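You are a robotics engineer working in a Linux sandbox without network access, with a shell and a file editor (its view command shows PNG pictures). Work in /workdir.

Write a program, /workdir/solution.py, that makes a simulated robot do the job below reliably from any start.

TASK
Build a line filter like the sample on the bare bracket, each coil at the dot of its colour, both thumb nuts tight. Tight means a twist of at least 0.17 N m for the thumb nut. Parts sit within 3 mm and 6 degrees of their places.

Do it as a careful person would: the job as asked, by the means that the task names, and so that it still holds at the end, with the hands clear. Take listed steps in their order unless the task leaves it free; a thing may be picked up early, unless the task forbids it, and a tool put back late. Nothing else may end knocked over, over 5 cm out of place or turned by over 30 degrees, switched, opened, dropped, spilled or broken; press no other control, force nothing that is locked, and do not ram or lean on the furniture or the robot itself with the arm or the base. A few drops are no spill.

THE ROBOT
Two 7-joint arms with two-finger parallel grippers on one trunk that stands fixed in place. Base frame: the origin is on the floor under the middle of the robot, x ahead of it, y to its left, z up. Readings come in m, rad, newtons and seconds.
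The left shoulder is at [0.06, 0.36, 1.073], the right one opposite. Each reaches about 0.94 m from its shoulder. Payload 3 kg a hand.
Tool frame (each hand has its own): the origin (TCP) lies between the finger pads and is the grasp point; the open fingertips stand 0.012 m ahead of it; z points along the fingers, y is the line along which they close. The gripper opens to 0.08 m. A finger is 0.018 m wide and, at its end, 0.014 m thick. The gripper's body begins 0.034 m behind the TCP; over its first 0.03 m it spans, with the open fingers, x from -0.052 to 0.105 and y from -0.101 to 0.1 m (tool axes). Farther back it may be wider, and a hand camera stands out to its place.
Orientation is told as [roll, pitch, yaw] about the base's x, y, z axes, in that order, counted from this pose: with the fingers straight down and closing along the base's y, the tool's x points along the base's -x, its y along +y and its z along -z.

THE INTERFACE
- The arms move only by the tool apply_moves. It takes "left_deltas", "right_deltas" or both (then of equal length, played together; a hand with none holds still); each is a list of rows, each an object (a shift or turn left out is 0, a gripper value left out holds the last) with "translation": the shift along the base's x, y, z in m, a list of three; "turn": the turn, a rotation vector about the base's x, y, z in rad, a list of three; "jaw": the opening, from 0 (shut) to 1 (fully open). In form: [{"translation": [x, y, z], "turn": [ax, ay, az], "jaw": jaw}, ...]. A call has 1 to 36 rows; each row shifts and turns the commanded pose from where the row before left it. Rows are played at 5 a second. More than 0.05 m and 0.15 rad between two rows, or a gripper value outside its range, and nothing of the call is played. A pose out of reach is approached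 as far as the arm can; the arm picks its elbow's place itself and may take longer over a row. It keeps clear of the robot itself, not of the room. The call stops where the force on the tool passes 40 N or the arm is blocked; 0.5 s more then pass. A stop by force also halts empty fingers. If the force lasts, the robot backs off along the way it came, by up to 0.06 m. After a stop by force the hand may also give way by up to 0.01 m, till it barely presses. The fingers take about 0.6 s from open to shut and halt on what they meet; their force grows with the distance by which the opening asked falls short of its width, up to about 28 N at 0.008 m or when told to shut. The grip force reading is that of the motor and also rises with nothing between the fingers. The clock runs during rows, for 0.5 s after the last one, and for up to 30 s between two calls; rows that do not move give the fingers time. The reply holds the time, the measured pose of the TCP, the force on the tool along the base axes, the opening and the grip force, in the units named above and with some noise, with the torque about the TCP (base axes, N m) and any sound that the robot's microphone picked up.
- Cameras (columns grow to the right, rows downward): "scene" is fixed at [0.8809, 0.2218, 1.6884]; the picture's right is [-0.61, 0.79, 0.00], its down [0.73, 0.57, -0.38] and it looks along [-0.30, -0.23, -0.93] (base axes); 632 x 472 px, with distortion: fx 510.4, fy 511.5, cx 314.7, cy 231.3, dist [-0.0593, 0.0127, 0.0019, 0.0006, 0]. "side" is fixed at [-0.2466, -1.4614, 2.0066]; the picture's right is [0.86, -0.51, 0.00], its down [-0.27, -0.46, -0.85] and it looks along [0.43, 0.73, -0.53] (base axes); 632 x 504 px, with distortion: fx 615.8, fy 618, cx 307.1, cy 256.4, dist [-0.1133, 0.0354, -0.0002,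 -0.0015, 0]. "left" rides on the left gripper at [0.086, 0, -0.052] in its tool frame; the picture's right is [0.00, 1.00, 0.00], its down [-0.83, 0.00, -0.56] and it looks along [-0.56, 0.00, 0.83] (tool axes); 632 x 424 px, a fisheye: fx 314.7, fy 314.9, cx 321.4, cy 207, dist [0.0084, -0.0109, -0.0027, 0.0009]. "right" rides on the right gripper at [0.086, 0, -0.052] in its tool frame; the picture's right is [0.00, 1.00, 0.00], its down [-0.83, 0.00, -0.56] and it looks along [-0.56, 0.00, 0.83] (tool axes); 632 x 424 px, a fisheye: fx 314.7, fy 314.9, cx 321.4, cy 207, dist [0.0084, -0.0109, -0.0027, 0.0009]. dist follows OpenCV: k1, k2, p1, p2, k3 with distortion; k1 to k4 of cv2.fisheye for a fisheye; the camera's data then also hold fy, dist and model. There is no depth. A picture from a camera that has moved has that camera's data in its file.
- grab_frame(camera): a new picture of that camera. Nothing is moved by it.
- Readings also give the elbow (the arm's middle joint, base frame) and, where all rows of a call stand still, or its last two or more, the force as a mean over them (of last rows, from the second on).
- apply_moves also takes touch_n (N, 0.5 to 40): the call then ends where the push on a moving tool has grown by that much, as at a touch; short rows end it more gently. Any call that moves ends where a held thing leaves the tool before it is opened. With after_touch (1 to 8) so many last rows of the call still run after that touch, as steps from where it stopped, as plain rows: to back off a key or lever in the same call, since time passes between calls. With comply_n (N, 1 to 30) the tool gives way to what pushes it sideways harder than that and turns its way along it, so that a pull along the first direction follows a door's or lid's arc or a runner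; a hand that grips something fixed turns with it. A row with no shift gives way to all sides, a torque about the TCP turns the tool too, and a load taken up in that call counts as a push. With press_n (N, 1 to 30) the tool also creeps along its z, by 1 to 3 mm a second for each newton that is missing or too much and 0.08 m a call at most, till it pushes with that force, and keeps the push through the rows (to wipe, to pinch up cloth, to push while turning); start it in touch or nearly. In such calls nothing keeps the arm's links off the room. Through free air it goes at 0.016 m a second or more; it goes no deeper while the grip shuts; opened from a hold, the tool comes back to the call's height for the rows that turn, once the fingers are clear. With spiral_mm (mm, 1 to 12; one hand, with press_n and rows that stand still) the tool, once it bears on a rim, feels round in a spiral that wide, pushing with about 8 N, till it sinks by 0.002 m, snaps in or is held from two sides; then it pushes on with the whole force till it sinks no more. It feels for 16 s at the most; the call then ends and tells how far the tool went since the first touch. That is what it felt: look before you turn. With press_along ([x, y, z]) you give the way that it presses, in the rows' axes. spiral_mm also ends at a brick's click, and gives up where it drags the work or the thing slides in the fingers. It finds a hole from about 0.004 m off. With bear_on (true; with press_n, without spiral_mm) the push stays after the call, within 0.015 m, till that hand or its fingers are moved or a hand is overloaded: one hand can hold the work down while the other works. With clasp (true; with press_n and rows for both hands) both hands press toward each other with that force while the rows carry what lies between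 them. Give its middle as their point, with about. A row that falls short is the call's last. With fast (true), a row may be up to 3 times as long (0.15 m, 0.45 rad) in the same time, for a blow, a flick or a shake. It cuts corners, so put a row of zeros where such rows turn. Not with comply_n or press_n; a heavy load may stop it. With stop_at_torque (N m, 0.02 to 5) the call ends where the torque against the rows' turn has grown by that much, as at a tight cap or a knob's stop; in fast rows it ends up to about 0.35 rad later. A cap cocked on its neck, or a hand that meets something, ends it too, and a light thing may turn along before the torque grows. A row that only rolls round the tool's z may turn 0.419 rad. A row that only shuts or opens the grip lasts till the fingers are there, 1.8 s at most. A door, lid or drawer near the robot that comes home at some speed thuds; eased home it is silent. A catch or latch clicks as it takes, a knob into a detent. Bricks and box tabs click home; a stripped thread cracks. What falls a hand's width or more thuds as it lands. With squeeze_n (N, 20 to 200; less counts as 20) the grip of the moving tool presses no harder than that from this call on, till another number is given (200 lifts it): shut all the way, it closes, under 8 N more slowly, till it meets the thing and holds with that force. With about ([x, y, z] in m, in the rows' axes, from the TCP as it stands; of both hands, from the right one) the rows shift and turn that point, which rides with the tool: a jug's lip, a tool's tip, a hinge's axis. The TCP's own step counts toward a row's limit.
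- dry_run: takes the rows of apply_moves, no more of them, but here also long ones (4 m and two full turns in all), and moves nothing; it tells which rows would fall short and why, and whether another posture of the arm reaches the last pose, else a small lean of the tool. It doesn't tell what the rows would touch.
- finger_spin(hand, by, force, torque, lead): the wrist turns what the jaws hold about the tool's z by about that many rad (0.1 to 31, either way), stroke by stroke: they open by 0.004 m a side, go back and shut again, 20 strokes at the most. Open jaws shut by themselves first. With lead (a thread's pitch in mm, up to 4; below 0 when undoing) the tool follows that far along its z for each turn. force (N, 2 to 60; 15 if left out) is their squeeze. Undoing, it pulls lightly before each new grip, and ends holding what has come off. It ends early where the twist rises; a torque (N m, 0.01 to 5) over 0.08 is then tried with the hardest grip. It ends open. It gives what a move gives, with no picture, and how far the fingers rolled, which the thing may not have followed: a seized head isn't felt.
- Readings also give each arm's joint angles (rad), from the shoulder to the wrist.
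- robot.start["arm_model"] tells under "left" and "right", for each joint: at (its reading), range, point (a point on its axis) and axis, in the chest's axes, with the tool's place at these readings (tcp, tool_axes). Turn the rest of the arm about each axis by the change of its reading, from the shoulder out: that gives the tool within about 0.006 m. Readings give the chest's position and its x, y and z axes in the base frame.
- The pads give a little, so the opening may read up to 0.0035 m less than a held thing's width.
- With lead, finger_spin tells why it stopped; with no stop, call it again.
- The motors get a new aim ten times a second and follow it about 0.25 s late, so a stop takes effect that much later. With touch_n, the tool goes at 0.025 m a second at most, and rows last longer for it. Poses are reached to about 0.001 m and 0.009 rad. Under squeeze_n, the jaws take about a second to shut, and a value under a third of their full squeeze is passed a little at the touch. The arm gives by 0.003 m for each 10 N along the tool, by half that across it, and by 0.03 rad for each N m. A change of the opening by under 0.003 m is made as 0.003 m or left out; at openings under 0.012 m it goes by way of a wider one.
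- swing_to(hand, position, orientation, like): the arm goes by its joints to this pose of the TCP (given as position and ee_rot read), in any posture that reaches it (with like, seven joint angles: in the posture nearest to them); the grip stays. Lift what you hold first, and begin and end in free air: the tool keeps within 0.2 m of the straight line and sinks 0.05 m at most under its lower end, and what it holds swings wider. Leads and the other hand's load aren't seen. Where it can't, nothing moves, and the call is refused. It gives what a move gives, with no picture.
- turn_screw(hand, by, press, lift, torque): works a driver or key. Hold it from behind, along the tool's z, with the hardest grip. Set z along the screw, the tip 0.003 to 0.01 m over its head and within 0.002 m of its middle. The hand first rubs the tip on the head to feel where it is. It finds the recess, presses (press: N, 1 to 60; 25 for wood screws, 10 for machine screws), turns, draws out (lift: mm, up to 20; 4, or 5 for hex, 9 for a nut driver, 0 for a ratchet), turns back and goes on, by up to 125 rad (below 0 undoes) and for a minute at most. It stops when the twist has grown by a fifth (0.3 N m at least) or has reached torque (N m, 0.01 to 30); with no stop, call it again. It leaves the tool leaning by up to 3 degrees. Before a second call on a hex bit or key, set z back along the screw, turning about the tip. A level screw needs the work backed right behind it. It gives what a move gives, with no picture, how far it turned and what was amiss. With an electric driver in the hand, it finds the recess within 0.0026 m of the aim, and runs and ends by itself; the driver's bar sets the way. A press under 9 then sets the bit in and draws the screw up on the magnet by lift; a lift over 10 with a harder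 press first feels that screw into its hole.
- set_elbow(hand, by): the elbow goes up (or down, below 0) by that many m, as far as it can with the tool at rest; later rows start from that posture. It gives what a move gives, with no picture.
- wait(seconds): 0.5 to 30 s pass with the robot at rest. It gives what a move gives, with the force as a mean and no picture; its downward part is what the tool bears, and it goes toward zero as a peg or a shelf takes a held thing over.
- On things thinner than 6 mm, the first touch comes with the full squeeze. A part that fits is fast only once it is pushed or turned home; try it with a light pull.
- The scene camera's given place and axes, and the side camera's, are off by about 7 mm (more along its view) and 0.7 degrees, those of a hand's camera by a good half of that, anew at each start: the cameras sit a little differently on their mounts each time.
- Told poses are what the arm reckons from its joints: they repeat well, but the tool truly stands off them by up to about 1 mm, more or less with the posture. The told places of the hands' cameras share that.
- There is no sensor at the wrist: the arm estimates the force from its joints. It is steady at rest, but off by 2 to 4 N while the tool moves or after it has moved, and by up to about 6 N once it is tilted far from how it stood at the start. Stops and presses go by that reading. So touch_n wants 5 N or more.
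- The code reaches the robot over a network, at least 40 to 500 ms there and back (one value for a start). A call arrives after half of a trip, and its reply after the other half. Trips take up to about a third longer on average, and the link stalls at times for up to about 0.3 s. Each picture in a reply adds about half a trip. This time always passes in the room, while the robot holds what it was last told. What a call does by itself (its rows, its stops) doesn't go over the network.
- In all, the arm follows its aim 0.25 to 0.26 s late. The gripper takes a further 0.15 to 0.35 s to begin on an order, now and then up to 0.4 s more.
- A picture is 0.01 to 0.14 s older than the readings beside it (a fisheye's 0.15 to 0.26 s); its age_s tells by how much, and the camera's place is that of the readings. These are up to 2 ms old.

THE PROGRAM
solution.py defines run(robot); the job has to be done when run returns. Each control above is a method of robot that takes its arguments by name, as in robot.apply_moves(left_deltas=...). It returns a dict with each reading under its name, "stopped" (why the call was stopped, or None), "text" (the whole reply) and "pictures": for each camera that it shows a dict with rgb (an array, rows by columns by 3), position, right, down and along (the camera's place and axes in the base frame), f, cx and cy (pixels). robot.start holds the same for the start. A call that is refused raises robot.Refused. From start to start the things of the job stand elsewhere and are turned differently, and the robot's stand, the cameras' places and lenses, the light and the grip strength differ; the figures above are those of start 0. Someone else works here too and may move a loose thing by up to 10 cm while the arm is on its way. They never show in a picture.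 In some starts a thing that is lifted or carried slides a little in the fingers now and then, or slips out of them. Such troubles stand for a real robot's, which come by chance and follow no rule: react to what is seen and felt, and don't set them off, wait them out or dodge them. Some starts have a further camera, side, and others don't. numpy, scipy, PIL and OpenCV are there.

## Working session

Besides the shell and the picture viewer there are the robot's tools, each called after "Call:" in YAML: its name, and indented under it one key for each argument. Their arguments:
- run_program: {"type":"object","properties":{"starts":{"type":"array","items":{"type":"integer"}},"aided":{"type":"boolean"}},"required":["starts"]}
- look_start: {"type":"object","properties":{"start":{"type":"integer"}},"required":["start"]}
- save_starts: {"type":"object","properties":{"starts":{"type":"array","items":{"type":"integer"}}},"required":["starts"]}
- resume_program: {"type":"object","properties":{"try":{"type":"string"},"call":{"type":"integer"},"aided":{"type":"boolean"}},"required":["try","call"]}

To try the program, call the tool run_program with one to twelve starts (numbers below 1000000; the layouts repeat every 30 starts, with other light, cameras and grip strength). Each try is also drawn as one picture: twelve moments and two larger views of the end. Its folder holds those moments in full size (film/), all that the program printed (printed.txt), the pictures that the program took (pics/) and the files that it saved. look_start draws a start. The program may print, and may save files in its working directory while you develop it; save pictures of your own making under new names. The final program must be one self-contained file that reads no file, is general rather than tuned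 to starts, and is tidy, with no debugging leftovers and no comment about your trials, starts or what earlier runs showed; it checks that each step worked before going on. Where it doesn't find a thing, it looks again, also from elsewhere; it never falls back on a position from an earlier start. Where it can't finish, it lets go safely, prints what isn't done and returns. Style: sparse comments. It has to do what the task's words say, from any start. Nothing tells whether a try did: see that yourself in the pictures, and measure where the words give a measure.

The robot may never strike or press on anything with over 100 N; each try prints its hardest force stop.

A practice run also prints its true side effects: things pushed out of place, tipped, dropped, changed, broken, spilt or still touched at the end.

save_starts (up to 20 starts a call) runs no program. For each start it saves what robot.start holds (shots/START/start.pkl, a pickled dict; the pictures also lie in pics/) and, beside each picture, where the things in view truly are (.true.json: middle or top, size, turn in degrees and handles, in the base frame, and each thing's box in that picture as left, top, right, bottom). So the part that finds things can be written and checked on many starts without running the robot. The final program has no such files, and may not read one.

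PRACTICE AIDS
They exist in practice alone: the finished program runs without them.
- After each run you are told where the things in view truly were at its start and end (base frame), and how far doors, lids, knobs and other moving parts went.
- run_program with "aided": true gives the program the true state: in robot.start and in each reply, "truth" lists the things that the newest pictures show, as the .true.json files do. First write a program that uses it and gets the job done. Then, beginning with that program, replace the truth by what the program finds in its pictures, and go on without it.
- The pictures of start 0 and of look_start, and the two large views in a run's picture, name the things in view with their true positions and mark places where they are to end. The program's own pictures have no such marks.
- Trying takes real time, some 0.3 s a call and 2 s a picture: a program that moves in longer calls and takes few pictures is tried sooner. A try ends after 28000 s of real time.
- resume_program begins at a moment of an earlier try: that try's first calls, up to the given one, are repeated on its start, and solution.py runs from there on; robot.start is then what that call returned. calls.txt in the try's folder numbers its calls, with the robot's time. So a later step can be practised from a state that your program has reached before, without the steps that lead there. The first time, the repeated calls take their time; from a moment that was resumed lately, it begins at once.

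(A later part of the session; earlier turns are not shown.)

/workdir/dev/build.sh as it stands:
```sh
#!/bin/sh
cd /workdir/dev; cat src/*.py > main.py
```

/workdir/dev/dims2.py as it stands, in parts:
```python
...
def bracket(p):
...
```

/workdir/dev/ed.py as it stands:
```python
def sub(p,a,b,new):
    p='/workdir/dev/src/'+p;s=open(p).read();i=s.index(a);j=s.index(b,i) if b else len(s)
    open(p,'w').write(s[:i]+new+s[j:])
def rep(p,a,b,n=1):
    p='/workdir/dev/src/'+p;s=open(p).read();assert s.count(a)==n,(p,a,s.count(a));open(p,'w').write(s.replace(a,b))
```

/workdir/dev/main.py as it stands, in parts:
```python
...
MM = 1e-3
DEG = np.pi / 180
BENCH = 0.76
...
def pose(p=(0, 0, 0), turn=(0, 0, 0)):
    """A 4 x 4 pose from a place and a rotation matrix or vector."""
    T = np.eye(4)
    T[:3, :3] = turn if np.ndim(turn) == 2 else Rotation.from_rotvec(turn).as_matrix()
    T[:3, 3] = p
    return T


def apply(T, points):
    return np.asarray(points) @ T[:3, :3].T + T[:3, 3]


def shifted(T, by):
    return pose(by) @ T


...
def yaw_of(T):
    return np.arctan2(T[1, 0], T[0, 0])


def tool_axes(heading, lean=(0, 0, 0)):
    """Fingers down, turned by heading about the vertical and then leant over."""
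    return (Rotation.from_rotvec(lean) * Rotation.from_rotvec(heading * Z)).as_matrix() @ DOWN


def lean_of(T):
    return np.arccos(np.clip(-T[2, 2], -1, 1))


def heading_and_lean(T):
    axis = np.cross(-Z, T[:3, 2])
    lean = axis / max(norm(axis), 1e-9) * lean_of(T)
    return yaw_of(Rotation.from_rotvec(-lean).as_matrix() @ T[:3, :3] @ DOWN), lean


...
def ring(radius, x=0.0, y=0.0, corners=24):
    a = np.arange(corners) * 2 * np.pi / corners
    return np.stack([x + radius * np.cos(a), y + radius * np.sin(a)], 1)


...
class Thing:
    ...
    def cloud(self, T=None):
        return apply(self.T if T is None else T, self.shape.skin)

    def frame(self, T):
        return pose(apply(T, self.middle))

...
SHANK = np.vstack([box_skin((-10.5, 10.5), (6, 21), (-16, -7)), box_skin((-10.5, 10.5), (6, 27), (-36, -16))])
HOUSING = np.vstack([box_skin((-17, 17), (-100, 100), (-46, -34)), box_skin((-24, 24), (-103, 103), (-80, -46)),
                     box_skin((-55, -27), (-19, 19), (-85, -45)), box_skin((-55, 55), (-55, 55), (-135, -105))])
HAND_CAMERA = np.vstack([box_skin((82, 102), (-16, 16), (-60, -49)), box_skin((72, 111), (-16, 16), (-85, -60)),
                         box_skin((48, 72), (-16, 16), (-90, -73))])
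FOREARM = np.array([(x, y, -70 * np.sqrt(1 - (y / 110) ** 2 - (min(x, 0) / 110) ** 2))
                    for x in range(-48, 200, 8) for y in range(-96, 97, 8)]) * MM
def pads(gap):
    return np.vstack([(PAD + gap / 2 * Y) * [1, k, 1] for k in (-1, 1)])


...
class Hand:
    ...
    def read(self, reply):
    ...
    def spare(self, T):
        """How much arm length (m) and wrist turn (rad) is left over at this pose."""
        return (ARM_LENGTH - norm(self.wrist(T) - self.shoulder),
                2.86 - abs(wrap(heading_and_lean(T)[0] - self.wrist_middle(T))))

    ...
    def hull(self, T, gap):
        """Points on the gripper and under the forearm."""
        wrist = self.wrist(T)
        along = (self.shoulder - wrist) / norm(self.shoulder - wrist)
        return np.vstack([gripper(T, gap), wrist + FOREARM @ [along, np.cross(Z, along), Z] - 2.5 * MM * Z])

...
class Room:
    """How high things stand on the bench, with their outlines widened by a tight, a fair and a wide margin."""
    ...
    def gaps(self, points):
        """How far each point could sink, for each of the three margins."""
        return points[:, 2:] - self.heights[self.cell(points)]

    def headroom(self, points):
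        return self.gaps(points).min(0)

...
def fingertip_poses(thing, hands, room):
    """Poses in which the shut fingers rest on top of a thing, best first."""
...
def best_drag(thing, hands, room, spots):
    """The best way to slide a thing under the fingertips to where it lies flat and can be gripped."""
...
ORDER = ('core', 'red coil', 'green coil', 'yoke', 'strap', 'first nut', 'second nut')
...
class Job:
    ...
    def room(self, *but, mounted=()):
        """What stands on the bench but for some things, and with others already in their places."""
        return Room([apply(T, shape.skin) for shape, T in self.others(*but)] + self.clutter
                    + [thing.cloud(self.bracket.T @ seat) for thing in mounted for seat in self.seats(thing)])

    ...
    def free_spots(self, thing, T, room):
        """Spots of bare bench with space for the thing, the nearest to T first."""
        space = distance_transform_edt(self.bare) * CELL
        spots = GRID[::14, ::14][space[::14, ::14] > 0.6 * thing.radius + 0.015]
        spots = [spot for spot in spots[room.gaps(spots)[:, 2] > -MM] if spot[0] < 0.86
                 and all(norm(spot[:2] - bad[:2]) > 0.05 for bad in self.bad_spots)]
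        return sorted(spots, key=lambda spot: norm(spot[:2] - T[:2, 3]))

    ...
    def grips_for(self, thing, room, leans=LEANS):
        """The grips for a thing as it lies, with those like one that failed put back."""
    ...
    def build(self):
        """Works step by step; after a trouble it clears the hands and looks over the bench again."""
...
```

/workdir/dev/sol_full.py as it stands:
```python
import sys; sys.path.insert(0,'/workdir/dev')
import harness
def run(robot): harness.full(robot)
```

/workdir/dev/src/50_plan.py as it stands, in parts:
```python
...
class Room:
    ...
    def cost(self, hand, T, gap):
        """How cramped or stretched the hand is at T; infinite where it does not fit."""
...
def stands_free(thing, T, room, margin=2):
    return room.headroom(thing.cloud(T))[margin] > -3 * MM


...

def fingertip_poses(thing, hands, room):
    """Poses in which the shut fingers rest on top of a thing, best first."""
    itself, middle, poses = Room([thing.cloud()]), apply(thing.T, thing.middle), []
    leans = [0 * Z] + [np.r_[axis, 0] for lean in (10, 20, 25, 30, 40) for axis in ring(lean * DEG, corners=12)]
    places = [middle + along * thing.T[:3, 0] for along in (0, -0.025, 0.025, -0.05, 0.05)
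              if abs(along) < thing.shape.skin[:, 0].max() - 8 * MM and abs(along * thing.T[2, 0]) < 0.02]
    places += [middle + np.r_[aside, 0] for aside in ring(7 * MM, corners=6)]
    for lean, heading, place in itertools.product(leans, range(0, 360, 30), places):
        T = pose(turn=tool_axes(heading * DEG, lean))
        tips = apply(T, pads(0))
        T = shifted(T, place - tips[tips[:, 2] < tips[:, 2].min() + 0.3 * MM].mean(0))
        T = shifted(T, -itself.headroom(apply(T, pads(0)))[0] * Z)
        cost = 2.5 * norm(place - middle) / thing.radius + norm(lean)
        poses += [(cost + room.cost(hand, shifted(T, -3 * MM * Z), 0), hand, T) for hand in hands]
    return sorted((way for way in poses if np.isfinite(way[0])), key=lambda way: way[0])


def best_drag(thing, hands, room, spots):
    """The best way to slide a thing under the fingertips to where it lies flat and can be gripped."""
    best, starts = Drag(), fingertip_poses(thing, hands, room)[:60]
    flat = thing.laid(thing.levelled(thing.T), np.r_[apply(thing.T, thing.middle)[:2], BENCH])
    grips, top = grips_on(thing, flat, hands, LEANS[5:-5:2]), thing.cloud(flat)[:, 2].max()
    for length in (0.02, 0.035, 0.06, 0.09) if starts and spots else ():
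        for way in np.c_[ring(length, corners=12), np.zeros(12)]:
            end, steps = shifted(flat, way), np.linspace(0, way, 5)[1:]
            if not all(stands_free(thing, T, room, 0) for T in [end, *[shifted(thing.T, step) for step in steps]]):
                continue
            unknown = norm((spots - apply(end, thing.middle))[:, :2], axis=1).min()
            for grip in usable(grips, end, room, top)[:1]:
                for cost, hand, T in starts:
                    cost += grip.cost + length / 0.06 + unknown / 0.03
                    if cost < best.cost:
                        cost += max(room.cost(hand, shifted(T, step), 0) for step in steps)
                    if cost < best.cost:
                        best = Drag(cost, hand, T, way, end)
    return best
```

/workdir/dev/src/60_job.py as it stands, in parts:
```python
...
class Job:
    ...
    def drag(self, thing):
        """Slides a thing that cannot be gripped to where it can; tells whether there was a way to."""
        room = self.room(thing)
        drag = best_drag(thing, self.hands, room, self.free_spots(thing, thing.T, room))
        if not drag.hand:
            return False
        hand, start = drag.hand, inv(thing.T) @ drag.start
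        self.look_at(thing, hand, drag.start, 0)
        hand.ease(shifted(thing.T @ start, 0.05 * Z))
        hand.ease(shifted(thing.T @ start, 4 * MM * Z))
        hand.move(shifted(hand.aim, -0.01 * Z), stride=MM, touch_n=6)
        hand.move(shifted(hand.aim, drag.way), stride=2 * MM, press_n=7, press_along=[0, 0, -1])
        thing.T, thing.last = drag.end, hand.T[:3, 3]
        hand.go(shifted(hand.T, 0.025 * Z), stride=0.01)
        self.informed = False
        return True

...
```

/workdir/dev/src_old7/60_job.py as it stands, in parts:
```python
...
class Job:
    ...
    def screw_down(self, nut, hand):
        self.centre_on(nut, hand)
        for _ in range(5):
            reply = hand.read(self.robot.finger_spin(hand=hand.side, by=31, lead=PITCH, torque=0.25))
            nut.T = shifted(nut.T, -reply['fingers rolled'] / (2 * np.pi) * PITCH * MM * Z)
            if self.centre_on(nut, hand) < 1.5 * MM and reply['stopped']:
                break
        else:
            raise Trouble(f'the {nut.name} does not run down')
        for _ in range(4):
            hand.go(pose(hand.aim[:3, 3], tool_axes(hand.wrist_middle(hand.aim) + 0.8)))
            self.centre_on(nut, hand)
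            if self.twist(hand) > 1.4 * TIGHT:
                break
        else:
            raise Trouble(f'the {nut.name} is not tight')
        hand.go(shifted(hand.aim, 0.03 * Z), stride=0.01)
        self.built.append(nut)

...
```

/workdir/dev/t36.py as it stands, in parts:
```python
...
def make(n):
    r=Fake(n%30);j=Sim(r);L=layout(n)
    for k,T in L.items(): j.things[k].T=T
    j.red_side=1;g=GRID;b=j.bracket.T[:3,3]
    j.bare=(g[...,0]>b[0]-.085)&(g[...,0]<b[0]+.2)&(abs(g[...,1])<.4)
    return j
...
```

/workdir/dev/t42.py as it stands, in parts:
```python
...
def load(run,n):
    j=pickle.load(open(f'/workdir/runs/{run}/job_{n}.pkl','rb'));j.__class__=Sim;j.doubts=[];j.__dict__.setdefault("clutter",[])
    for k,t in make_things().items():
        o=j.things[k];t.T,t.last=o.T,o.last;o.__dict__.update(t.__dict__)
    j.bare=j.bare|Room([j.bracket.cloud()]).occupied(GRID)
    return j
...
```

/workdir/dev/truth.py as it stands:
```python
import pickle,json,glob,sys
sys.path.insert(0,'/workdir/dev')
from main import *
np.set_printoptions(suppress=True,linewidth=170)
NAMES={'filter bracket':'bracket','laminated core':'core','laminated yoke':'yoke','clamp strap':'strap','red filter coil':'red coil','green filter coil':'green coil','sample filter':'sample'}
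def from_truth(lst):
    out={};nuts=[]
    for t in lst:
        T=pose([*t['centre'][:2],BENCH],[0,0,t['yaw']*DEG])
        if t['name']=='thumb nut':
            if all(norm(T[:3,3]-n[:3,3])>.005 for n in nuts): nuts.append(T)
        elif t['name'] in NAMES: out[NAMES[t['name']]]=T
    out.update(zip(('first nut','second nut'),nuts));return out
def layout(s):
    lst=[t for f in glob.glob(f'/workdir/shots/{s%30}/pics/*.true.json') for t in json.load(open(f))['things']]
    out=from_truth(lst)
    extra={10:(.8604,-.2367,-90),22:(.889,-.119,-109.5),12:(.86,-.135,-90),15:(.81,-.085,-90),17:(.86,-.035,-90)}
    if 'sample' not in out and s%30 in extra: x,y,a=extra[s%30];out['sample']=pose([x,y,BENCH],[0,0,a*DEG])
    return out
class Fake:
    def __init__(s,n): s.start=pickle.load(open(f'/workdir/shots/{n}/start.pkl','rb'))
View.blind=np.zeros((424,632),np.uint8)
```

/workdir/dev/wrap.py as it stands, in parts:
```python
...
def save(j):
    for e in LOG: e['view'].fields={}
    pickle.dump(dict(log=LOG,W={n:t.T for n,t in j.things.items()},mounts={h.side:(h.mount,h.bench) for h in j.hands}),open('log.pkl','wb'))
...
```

View /workdir/runs/035_start400/film.png

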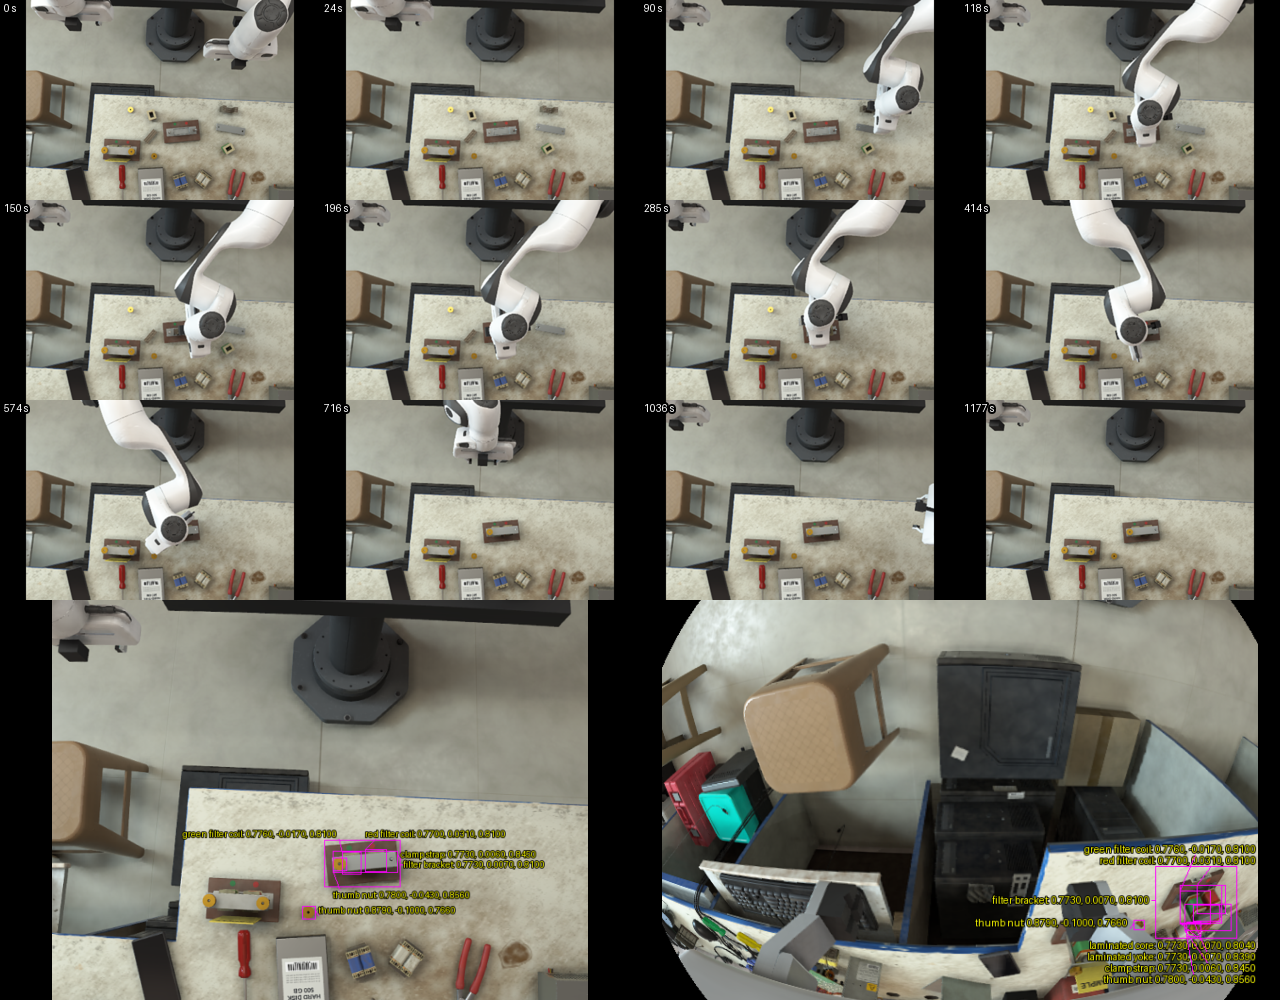

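```bash
cd /workdir/dev; cat t36.py; grep -E 'LOCATE|DRAG|PICK' ../runs/032_start220/trace.txt | cut -c1-420 | head -8; ls ../runs/035_start400/pics | head -30
```

```text
"""offline plan of the whole job; arg2: seeds of a 10cm move"""
from truth import *;import time
class Sim(Job):
    log=''
    def take_stock(s): pass
    def stand_back(s): pass
    def pick(s,th,g): s.cur=th;s.log+=f' {th.name[:3]}:{g.hand.side[0]}{g.cost:.0f}'*int(g.cost>2.5)
    def mount(s,h,goal): s.cur.T=goal;s.built.append(s.cur)
    def set_down(s,h,goal,tipped): s.cur.T=goal;s.log+=f' RELAY({s.cur.name[:3]})'
    def drag(s,th):
        room=s.room(th);d=best_drag(th,s.hands,room,s.free_spots(th,th.T,room))
        if d.hand: th.T=d.end;s.log+=f' DRAG({th.name[:3]},{d.hand.side[0]},c{d.cost:.1f},L{lean_of(d.start)/DEG:.0f},{d.way.round(3)})'
        return bool(d.hand)
    def build(s):
        for _ in range(16):
            waiting=[s.things[n] for n in ORDER if s.things[n] not in s.built]
            if not waiting: return
            if not any(s.fetch_ahead(t,waiting[:k]) for k,t in enumerate(waiting) if k): s.advance(waiting[0])
        s.log+=' LOOP'
def make(n):
    r=Fake(n%30);j=Sim(r);L=layout(n)
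    for k,T in L.items(): j.things[k].T=T
    j.red_side=1;g=GRID;b=j.bracket.T[:3,3]
    j.bare=(g[...,0]>b[0]-.085)&(g[...,0]<b[0]+.2)&(abs(g[...,1])<.4)
    return j
if __name__=='__main__':
  for n in eval(sys.argv[1]):
    j=make(n);t=time.time();rng=np.random.default_rng(n);mv=''
    if any(x.T is None for x in j.things.values()): print(n,'missing',[k for k,x in j.things.items() if x.T is None]);continue
    while n>=30 and not mv:
        th=j.things[ORDER[rng.integers(7)]];a=rng.uniform(0,7);T=shifted(th.T,rng.uniform(.05,.1)*np.array([np.cos(a),np.sin(a),0]))
        if stands_free(th,T,j.room(th)) and T[0,3]>j.bracket.T[0,3]-.06: th.T=T;mv=f'{th.name}->{T[:2,3].round(2)}'
    try: j.build()
    except Trouble as e: j.log+=f' !!{e}'
    print(n,mv,j.log,f'{time.time()-t:.0f}s',flush=True)
[26 48s] LOCATE True 23s cpu [(True, np.float64(0.7601)), (True, np.float64(0.7591))] -1.0 sample:[860, -235, 759] bracket:[773, 8, 760] red coil:[711, -119, 759] green coil:[835, 199, 760] first nut:[692, -209, 760] second nut:[878, -100, 760] core:[676, 201, 760] strap:[756, 215, 760] yoke:[798, -120, 760]
[26 48s] PICK core left cost 0.8 at [22.  0. 52.] w 0.022 lean 0 tilt 0 open 34 from [0.676 0.201 0.76 ]
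[48 110s] PICK red coil left cost 1.1 at [-0. -0. 40.] w 0.04 lean 5 tilt 0 open 52 from [ 0.711 -0.119  0.759]
[75 154s] PICK green coil left cost 0.7 at [-12.  -0.  36.] w 0.04 lean 0 tilt 0 open 52 from [0.835 0.199 0.76 ]
[100 198s] PICK yoke right cost 1.0 at [18. -0. 14.] w 0.022 lean 0 tilt 0 open 34 from [ 0.798 -0.12   0.76 ]
[127 243s] PICK strap left cost 0.3 at [ 0. -0. 13.] w 0.029 lean 0 tilt 0 open 41 from [0.756 0.215 0.76 ]
[151 285s] PICK first nut right cost 0.4 at [ 0.  0. 14.] w 0.024 lean 0 tilt 0 open 36 from [ 0.692 -0.209  0.76 ]
[216 506s] PICK second nut right cost 7.2 at [-0.  0. 16.] w 0.024 lean 25 tilt 8 open 42 from [ 0.878 -0.1    0.76 ]
000_left.json
000_left.png
000_right.json
000_right.png
000_scene.json
000_scene.png
000_side.json
000_side.png
003_left.json
003_left.png
007_left.json
007_left.png
011_left.json
011_left.png
015_left.json
015_left.png
021_right.json
021_right.png
024_right.json
024_right.png
028_right.json
028_right.png
032_right.json
032_right.png
038_left.json
038_left.png
048_left.json
048_left.png
065_left.json
065_left.png
```

```bash
cd /workdir/dev; grep -A40 'PICK second nut' ../runs/032_start220/trace.txt | grep -E 'PICK|DRAG|TROUBLE|LOCATE|SETDOWN|STOP|OFF' | cut -c1-260 | head; ls ../runs/032_start220/*.pkl; python3 - <<'E'
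import pickle
for n in (10,):
    s=pickle.load(open(f'/workdir/shots/{n}/start.pkl','rb'));print(s['chest position'],s['arm_model']['right']['point'][0])
import json
print(json.load(open('/workdir/runs/035_start400/pics/003_left.json')))
E
grep -c . ../runs/035_start400/calls.txt; sed -n 1,3p ../runs/035_start400/calls.txt; awk '{if($2-p>8 && NR>1) print; p=$2}' ../runs/035_start400/calls.txt | head -20
```

```text
[216 506s] PICK second nut right cost 7.2 at [-0.  0. 16.] w 0.024 lean 25 tilt 8 open 42 from [ 0.878 -0.1    0.76 ]
[225 526s] SETDOWN second nut L25 tip0 up1 [676. -72. 760.][0. 0. 0.]
[230 537s] PICK second nut left cost 0.4 at [ 0.  0. 14.] w 0.024 lean 0 tilt 0 open 36 from [ 0.676 -0.072  0.76 ]
[266 749s] STOP finger_spin the twist at the wrist rose to the torque asked for
../runs/032_start220/job_100.pkl
../runs/032_start220/job_127.pkl
../runs/032_start220/job_151.pkl
../runs/032_start220/job_216.pkl
../runs/032_start220/job_230.pkl
../runs/032_start220/job_26.pkl
../runs/032_start220/job_48.pkl
../runs/032_start220/job_75.pkl
../runs/032_start220/log.pkl
[-0.0002, -0.0, 1.0731] [0.06, -0.36, 0.0]
{'position': [0.6264, 0.2896, 1.066], 'right': [0.002, 1.0, 0.005], 'down': [0.956, -0.0034, 0.2931], 'along': [0.2931, 0.0042, -0.956], 'f': 314.7, 'cx': 321.4, 'cy': 207.0, 'fy': 314.9, 'dist': [0.0084, -0.0109, -0.0027, 0.0009], 'model': 'fisheye', 'age_s': 0.181}
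477
1 1.9 s apply_moves
2 3.2 s wait
3 3.4 s grab_frame
27 84.6 s apply_moves
52 126.3 s apply_moves
76 175.1 s apply_moves
98 220.4 s apply_moves
124 267.5 s apply_moves
150 316.6 s apply_moves
177 413.6 s finger_spin
182 477.2 s finger_spin
188 517.3 s finger_spin
301 678.3 s wait
331 768.6 s apply_moves
358 850.4 s apply_moves
385 929.1 s wait
415 1012.9 s wait
445 1088.3 s wait
475 1174.3 s wait
```

```bash
cd /workdir/dev; cat > t58.py <<'E'
from t42 import *
rng=np.random.default_rng(int(sys.argv[1]))
for k in range(8):
    j=load('032_start220',216);th=j.things['second nut']
    for n in ('sample','second nut'):
        t=j.things[n];t.T=t.frame(t.T)@pose([*rng.normal(0,1.2*MM,2),rng.normal(0,.4*MM)],[0,0,rng.normal(0,.01)])@inv(t.frame(t.T))@t.T
    t=time.time();room=j.room(th);G=j.grips_for(th,room);S=fingertip_poses(th,j.hands,room);spots=j.free_spots(th,th.T,room)
    d=best_drag(th,j.hands,room,spots)
    print((th.T[:3,3]*1e3).round(),(j.things['sample'].T[:3,3]*1e3).round(),'grips',len(G),'tips',len(S),[(round(c,1),round(lean_of(T)/DEG),round(heading_and_lean(T)[0]/DEG)) for c,h,T in S[:4]],'drag',round(d.cost,1),None if d.way is None else d.way.round(3),f'{time.time()-t:.0f}s',flush=True)
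E
export OMP_NUM_THREADS=1; python3 t58.py 1 > a.txt & python3 t58.py 2; wait; cat a.txt
```

```text
[880. -99. 760.] [ 860. -236.  759.] grips 0 tips 0 [] drag inf None 10s
[ 878. -101.  760.] [ 860. -236.  760.] grips 1 tips 1 [(np.float64(3.8), 25, 150)] drag 10.4 [-0.03  -0.017  0.   ] 39s
[ 879. -100.  760.] [ 860. -236.  759.] grips 1 tips 0 [] drag inf None 10s
[ 876. -102.  760.] [ 859. -235.  760.] grips 0 tips 0 [] drag inf None 10s
[878. -99. 759.] [ 861. -235.  760.] grips 0 tips 1 [(np.float64(3.9), 25, 150)] drag 11.2 [-0.03  -0.017  0.   ] 39s
[877. -99. 760.] [ 860. -233.  759.] grips 0 tips 0 [] drag inf None 10s
[878. -99. 760.] [ 858. -234.  760.] grips 1 tips 0 [] drag inf None 11s
[ 879. -101.  760.] [ 863. -235.  759.] grips 1 tips 2 [(np.float64(3.6), 30, 150), (np.float64(3.9), 25, 150)] drag 11.0 [-0.03  -0.017  0.   ] 38s
[ 879. -100.  759.] [ 860. -234.  760.] grips 0 tips 0 [] drag inf None 11s
[ 877. -101.  760.] [ 860. -235.  759.] grips 0 tips 0 [] drag inf None 12s
[ 878. -101.  760.] [ 860. -236.  759.] grips 1 tips 1 [(np.float64(3.8), 25, 150)] drag 10.8 [-0.03  -0.017  0.   ] 39s
[ 878. -100.  761.] [ 857. -238.  759.] grips 1 tips 0 [] drag inf None 11s
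[ 877. -102.  760.] [ 859. -233.  760.] grips 1 tips 0 [] drag inf None 11s
[ 878. -100.  760.] [ 858. -236.  759.] grips 1 tips 0 [] drag inf None 11s
[ 879. -101.  760.] [ 861. -234.  760.] grips 1 tips 0 [] drag inf None 11s
[ 878. -100.  759.] [ 861. -235.  759.] grips 0 tips 1 [(np.float64(3.9), 25, 150)] drag 11.2 [-0.03  -0.017  0.   ] 40s
```

```bash
cd /workdir/dev; cat > t59.py <<'E'
from t42 import *
j=load('032_start220',216);th=j.things['second nut'];th.T=shifted(th.T,[.001,0,0]);room=j.room(th);h=j.hands[1]
itself=Room([th.cloud()]);mid=apply(th.T,th.middle);res=[]
parts={'pad':len(pads(0)),'shank':2*len(SHANK),'housing':len(HOUSING),'cam':len(HAND_CAMERA),'arm':len(FOREARM)};cs=np.cumsum(list(parts.values()))
for mag in range(10,50,3):
  for az in range(0,360,10):
    lean=mag*DEG*np.array([np.cos(az*DEG),np.sin(az*DEG),0])
    if (tool_axes(0,lean)[:2,2]@[.95,.3])<.15: continue
    for hd in range(0,360,10):
        T=pose(turn=tool_axes(hd*DEG,lean));tips=apply(T,pads(0))
        T=shifted(T,mid-tips[tips[:,2]<tips[:,2].min()+.3*MM].mean(0));T=shifted(T,(-itself.headroom(apply(T,pads(0)))[0]-3*MM)*Z)
        l,t=h.spare(T)
        if l<-.01 or t<.1: continue
        g=room.gaps(h.hull(T,0))[:,0];g[:cs[0]]=1;k=g.argmin();p=h.hull(T,0)[k]
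        res.append((min(g[k]*1e3,l*1e3-3),g[k]*1e3,l*1e3,t,mag,az,hd,list(parts)[np.searchsorted(cs,k,'right')],p.round(3)))
res.sort(key=lambda r:-r[0])
for r in res[:25]: print(np.round(r[:4],1),*r[4:])
print(sum(r[0]>.9 for r in res))
E
export OMP_NUM_THREADS=1; python3 t59.py
```

```text
[ 9.5  9.5 13.1  1.6] 31 270 140 housing [ 0.814 -0.172  0.782]
[ 7.4  7.4 12.4  0.4] 28 280 280 housing [ 0.786 -0.134  0.767]
[ 7.4  7.4 12.8  0.6] 28 290 290 housing [ 0.793 -0.15   0.767]
[ 7.4  7.4 11.1  0.3] 28 270 280 housing [ 0.781 -0.107  0.767]
[ 7.4  7.4 12.1  0.4] 28 290 280 housing [ 0.785 -0.127  0.767]
[ 7.4  7.4 11.9  0.6] 28 300 290 housing [ 0.791 -0.143  0.767]
[6.6 8.6 9.6 0.5] 28 270 290 housing [ 0.784 -0.122  0.769]
[ 6.6  6.6 10.6  0.4] 28 300 280 housing [ 0.851 -0.171  0.868]
[ 6.3  6.3 10.2  1.5] 28 280 140 housing [ 0.816 -0.175  0.78 ]
[ 4.3  4.3 18.4  1.6] 34 270 140 housing [ 0.788 -0.053  0.865]
[ 4.1 12.9  7.1  1.5] 28 270 140 housing [ 0.815 -0.172  0.785]
[ 3.6  3.6 15.6  0.5] 31 270 290 housing [ 0.784 -0.122  0.764]
[ 3.6  3.6 16.7  0.4] 31 300 280 housing [ 0.785 -0.129  0.764]
[ 3.2 12.5  6.2  0.6] 25 290 290 housing [ 0.793 -0.15   0.773]
[ 2.7 12.5  5.7  0.4] 25 280 280 housing [ 0.786 -0.134  0.773]
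[ 2.3 12.5  5.3  0.4] 25 290 280 housing [ 0.785 -0.127  0.773]
[ 2.3  2.3 18.3  0.4] 31 280 280 housing [ 0.786 -0.134  0.762]
[ 2.3  2.3 16.2  1.5] 31 280 140 housing [ 0.816 -0.175  0.776]
[ 2.3  2.3 18.1  0.4] 31 290 280 housing [ 0.785 -0.127  0.762]
[ 2.3  2.3 17.9  0.6] 31 300 290 housing [ 0.791 -0.143  0.762]
[ 2.3  2.3 17.   0.3] 31 270 280 housing [ 0.781 -0.107  0.762]
[ 2.3 12.5  5.3  0.6] 25 300 290 housing [ 0.791 -0.143  0.773]
[ 1.9  1.9 11.3  0.2] 28 290 270 housing [ 0.788 -0.054  0.863]
[ 1.6 12.5  4.6  0.3] 25 270 280 housing [ 0.781 -0.107  0.773]
[ 1.5 13.6  4.5  0.2] 25 290 270 housing [ 0.782 -0.112  0.774]
26
```

```bash
cd /workdir/dev; python3 - <<'E'
from ed import *
rep('50_plan.py','''def fingertip_poses(thing, hands, room):
    """Poses in which the shut fingers rest on top of a thing, best first."""''','''def fingertip_poses(thing, hands, room, step):
    """Poses, step degrees apart, in which the shut fingers rest on top of a thing, best first."""''')
rep('50_plan.py','''    leans = [0 * Z] + [np.r_[axis, 0] for lean in (10, 20, 25, 30, 40) for axis in ring(lean * DEG, corners=12)]
''','''    leans = [0 * Z] + [np.r_[axis, 0] for lean in range(10, 41, step // 3)
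                       for axis in ring(lean * DEG, corners=360 // step)]
''')
rep('50_plan.py',"itertools.product(leans, range(0, 360, 30), places)","itertools.product(leans, range(0, 360, step), places)")
rep('50_plan.py',"def best_drag(thing, hands, room, spots):","def best_drag(thing, hands, room, spots, step):")
rep('50_plan.py',"fingertip_poses(thing, hands, room)[:60]","fingertip_poses(thing, hands, room, step)[:60]")
rep('50_plan.py',"""            end, steps = shifted(flat, way), np.linspace(0, way, 5)[1:]
            if not all(stands_free(thing, T, room, 0) for T in [end, *[shifted(thing.T, step) for step in steps]]):""","""            end, path = shifted(flat, way), np.linspace(0, way, 5)[1:]
            if not all(stands_free(thing, T, room, 0) for T in [end, *[shifted(thing.T, by) for by in path]]):""")
rep('50_plan.py',"max(room.cost(hand, shifted(T, step), 0) for step in steps)","max(room.cost(hand, shifted(T, by), 0) for by in path)")
rep('60_job.py',"""        drag = best_drag(thing, self.hands, room, self.free_spots(thing, thing.T, room))
        if not drag.hand:
            return False
""","""        for step in (30, 12):
            drag = best_drag(thing, self.hands, room, self.free_spots(thing, thing.T, room), step)
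            if drag.hand:
                break
        else:
            return False
""")
s=open('t36.py').read().replace("""        room=s.room(th);d=best_drag(th,s.hands,room,s.free_spots(th,th.T,room))
""","""        room=s.room(th);d=best_drag(th,s.hands,room,s.free_spots(th,th.T,room),30)
        if not d.hand: d=best_drag(th,s.hands,room,s.free_spots(th,th.T,room),12)
""");open('t36.py','w').write(s)
s=open('t58.py').read().replace("S=fingertip_poses(th,j.hands,room);","").replace("room,spots)","room,spots,12)").replace("""'tips',len(S),[(round(c,1),round(lean_of(T)/DEG),round(heading_and_lean(T)[0]/DEG)) for c,h,T in S[:4]],""","").replace("f'{time","None if d.way is None else (round(lean_of(d.start)/DEG),round(heading_and_lean(d.start)[0]/DEG),(room.gaps(d.hand.hull(d.start,0))[len(pads(0)):].min(0)*1e3).round(),np.round(d.hand.spare(d.start),3)),f'{time").replace('range(8)','range(4)');open('t58.py','w').write(s)
E
sh build.sh; export OMP_NUM_THREADS=1; python3 t58.py 1 > a.txt & python3 t58.py 2; wait; cat a.txt
```

```text
[880. -99. 760.] [ 860. -236.  759.] grips 0 drag 10.0 [-0.03  -0.017  0.   ] (26, 144, array([ 16.,  14., -52.]), array([0.005, 1.475])) 75s
[ 878. -101.  760.] [ 860. -236.  760.] grips 1 drag 10.0 [-0.03  -0.017  0.   ] (26, 144, array([ 17.,  15., -50.]), array([0.008, 1.474])) 77s
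[ 879. -100.  760.] [ 860. -236.  759.] grips 1 drag 10.1 [-0.03  -0.017  0.   ] (26, 144, array([ 19.,   4., -28.]), array([0.007, 1.493])) 72s
[ 876. -102.  760.] [ 859. -235.  760.] grips 0 drag 10.6 [-0.035  0.     0.   ] (26, -84, array([ 16.,  10., -35.]), array([0.005, 0.316])) 69s
[ 879. -100.  759.] [ 860. -234.  760.] grips 0 drag 10.5 [-0.017 -0.01   0.   ] (34, 144, array([  6., -55., -70.]), array([0.021, 1.474])) 74s
[ 877. -101.  760.] [ 860. -235.  759.] grips 0 drag 9.4 [-0.03  -0.017  0.   ] (26, 144, array([ 17.,  15., -50.]), array([0.008, 1.475])) 74s
[ 878. -101.  760.] [ 860. -236.  759.] grips 1 drag 9.8 [-0.03  -0.017  0.   ] (30, 144, array([ 12.,   4., -53.]), array([0.016, 1.479])) 73s
[ 878. -100.  761.] [ 857. -238.  759.] grips 1 drag 10.0 [-0.03  -0.017  0.   ] (26, 144, array([ 20.,   5., -42.]), array([0.008, 1.494])) 64s
```

View /workdir/runs/035_start416/film.png

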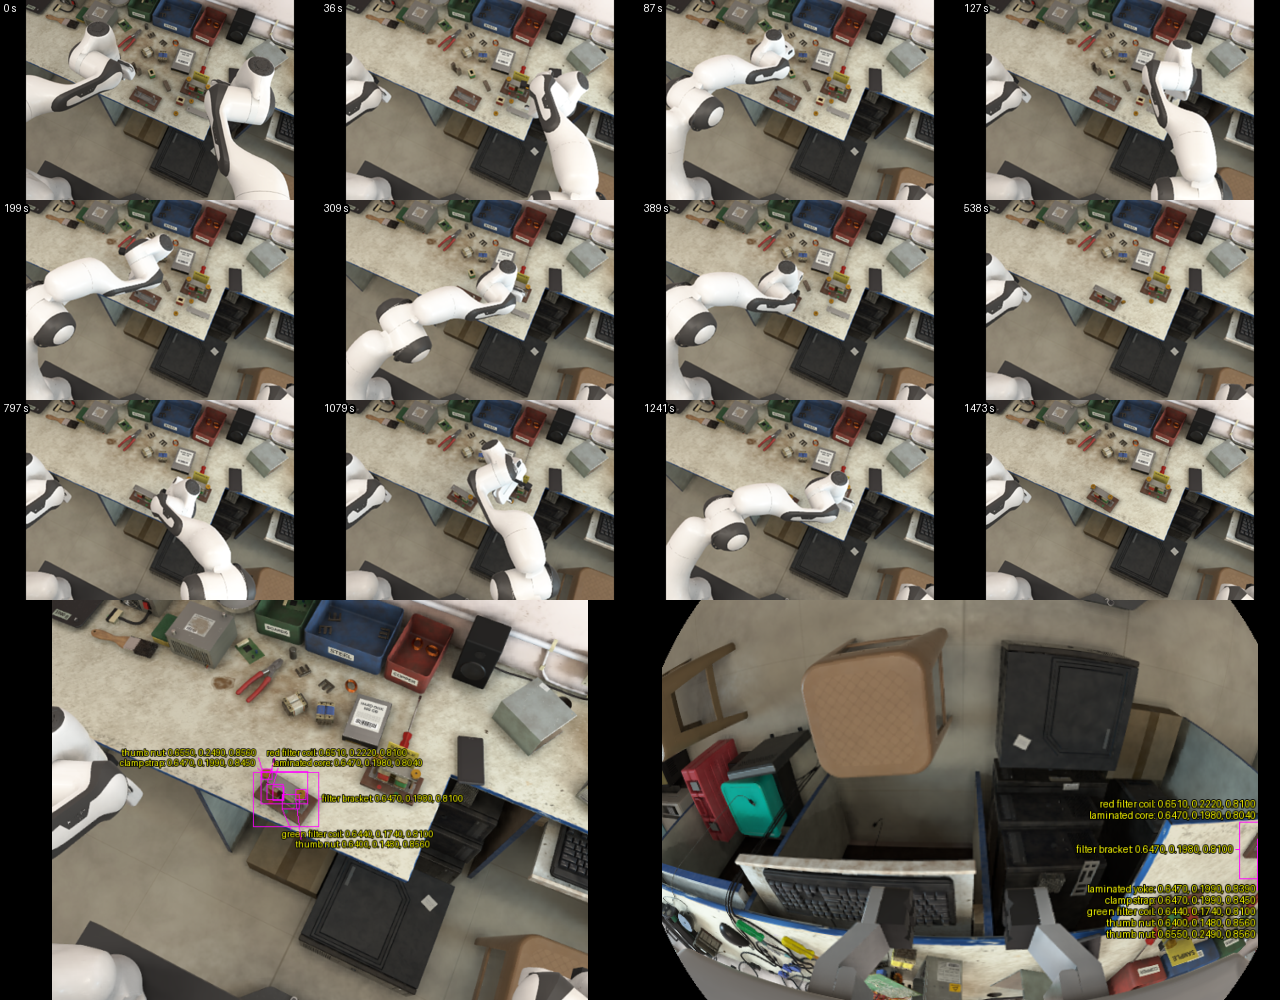

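```bash
cd /workdir/runs/035_start416; grep -n finger_spin calls.txt; ls pics | grep png | tr '\n' ' '
```

```text
397:397 972.1 s finger_spin
401:401 1023.9 s finger_spin
442:442 1178.2 s finger_spin
509:509 1333.8 s finger_spin
513:513 1397.6 s finger_spin
520:520 1438.9 s finger_spin
000_left.png 000_right.png 000_scene.png 000_side.png 003_left.png 007_left.png 011_left.png 015_left.png 020_right.png 023_right.png 028_right.png 032_right.png 038_left.png 054_left.png 058_left.png 062_left.png 066_left.png 071_right.png 074_right.png 078_right.png 082_right.png 087_left.png 101_left.png 104_left.png 108_left.png 111_left.png 116_right.png 119_right.png 123_right.png 126_right.png 132_left.png 140_left.png 153_left.png 157_left.png 165_left.png 183_left.png 186_left.png 195_left.png 209_left.png 213_left.png 222_left.png 237_left.png 241_right.png 250_right.png 266_right.png 269_right.png 283_left.png 286_left.png 289_left.png 292_left.png 297_right.png 300_right.png 303_right.png 306_right.png 312_left.png 325_left.png 329_left.png 332_left.png 335_left.png 339_right.png 342_right.png 345_right.png 349_right.png 355_right.png 362_left.png 365_left.png 368_left.png 371_left.png 376_right.png 379_right.png 382_right.png 385_right.png 390_right.png 406_left.png 421_right.png 430_right.png 439_right.png 446_right.png 451_right.png 458_left.png 461_left.png 464_left.png 467_left.png 471_right.png 474_right.png 477_right.png 481_right.png 485_right.png 488_right.png 494_right.png 498_right.png 522_left.png 536_left.png 545_left.png 555_left.png 563_left.png 567_left.png 575_left.png 579_left.png 
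```

```bash
cd /workdir/runs/035_start416; sed -n 375,450p calls.txt | awk '{printf "%s:%s:%s ",$1,$2,substr($4,1,6)}'; python3 - <<'E'
from PIL import Image,ImageDraw
import json
names='312_left 355_right 390_right 406_left 421_right 430_right 439_right 446_right 451_right'.split()
W=Image.new('RGB',(632*3,424*3))
for k,n in enumerate(names):
    im=Image.open(f'pics/{n}.png').convert('RGB');ImageDraw.Draw(im).text((5,5),n,fill='yellow');W.paste(im,(632*(k%3),424*(k//3)))
W.save('/workdir/dev/v.png')
E
```

```text
375:884.0:wait 376:884.1:grab_f 377:885.3:apply_ 378:887.4:apply_ 379:889.0:apply_ 380:890.2:apply_ 381:891.6:apply_ 382:894.3:apply_ 383:895.5:wait 384:895.6:grab_f 385:897.5:apply_ 386:898.5:apply_ 387:899.4:apply_ 388:900.4:apply_ 389:902.0:apply_ 390:903.1:apply_ 391:904.3:apply_ 392:905.4:wait 393:905.6:grab_f 394:906.6:apply_ 395:907.7:apply_ 396:908.8:apply_ 397:972.1:finger 398:973.2:wait 399:973.4:grab_f 400:974.5:apply_ 401:1023.9:finger 402:1025.1:wait 403:1025.2:grab_f 404:1026.5:wait 405:1027.6:wait 406:1029.6:apply_ 407:1034.2:apply_ 408:1037.4:apply_ 409:1038.6:wait 410:1038.7:grab_f 411:1041.2:apply_ 412:1042.3:wait 413:1042.4:grab_f 414:1046.1:apply_ 415:1047.2:wait 416:1047.4:grab_f 417:1053.7:apply_ 418:1054.8:wait 419:1055.0:grab_f 420:1058.5:apply_ 421:1062.5:apply_ 422:1063.6:wait 423:1063.7:grab_f 424:1065.5:apply_ 425:1066.6:wait 426:1066.7:grab_f 427:1071.2:apply_ 428:1072.3:wait 429:1072.5:grab_f 430:1079.0:apply_ 431:1080.1:wait 432:1080.2:grab_f 433:1083.9:apply_ 434:1119.7:apply_ 435:1120.8:wait 436:1121.0:grab_f 437:1124.0:apply_ 438:1125.2:wait 439:1125.3:grab_f 440:1126.3:apply_ 441:1127.4:apply_ 442:1178.2:finger 443:1179.3:wait 444:1179.5:grab_f 445:1180.5:apply_ 446:1182.6:apply_ 447:1183.7:wait 448:1183.9:grab_f 449:1184.9:apply_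 450:1185.9:apply_ 
```

View /workdir/dev/v.png

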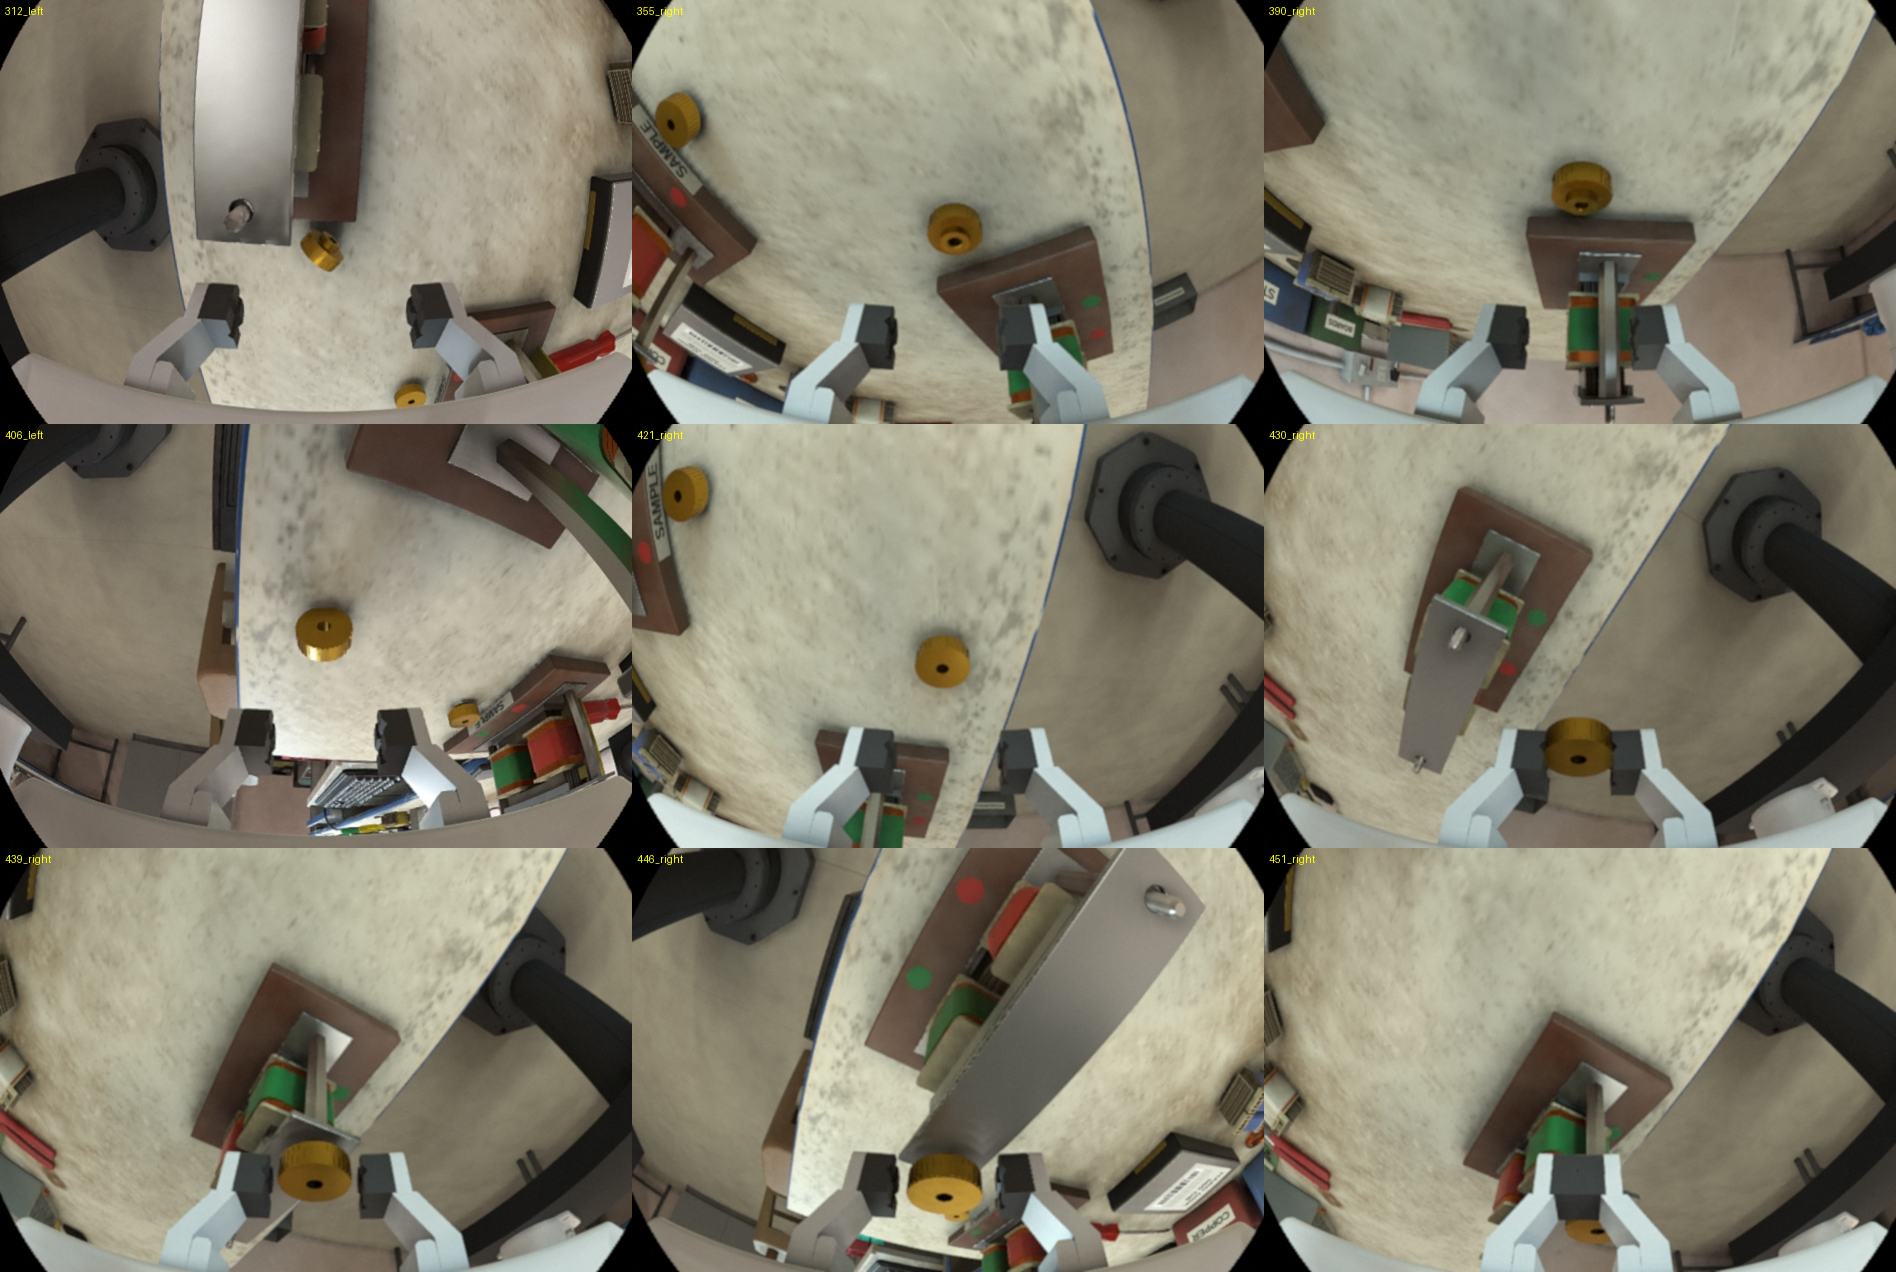

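```bash
cd /workdir/dev; cat > t60.py <<'E'
"""offline plan on jittered layouts"""
from t36 import *
for n in eval(sys.argv[1]):
    j=make(n);rng=np.random.default_rng(n);t=time.time()
    if j.things['sample'].T is None: j.things['sample'].T=pose([.86,-.2,BENCH],[0,0,-1.57])
    B=j.bracket.T;j.bracket.T=pose(B[:3,3]+[*rng.normal(0,.012,2),0],[0,0,yaw_of(B)+rng.normal(0,.2)])
    old={k:j.things[k].T for k in ORDER}
    for k in ORDER: j.things[k].T=None
    for k in rng.permutation(ORDER):
        th=j.things[k]
        for tries in range(999):
            T=pose(old[k][:3,3]+[*rng.normal(0,.03+tries*2e-4,2),0],[0,0,rng.uniform(0,7)])
            if B[0,3]-.09<T[0,3]<min(.89,B[0,3]+.165) and -.28<T[1,3]<.44 and stands_free(th,T,j.room(th)): break
        th.T=T
    j.clutter=[]
    pickle.dump({k:x.T for k,x in j.things.items()},open(f'lay/{n}.pkl','wb'))
    try: j.build()
    except Trouble as e: j.log+=f' !!{e}'
    print(n,j.log,f'{time.time()-t:.0f}s',flush=True)
E
mkdir -p lay; export OMP_NUM_THREADS=1; cp main.py main_t.py; (nice python3 t60.py 'range(100,190)' > t60_a.txt 2>&1 &); sleep 3; cp sol_full.py ../solution.py
```

```text
(no output)
```

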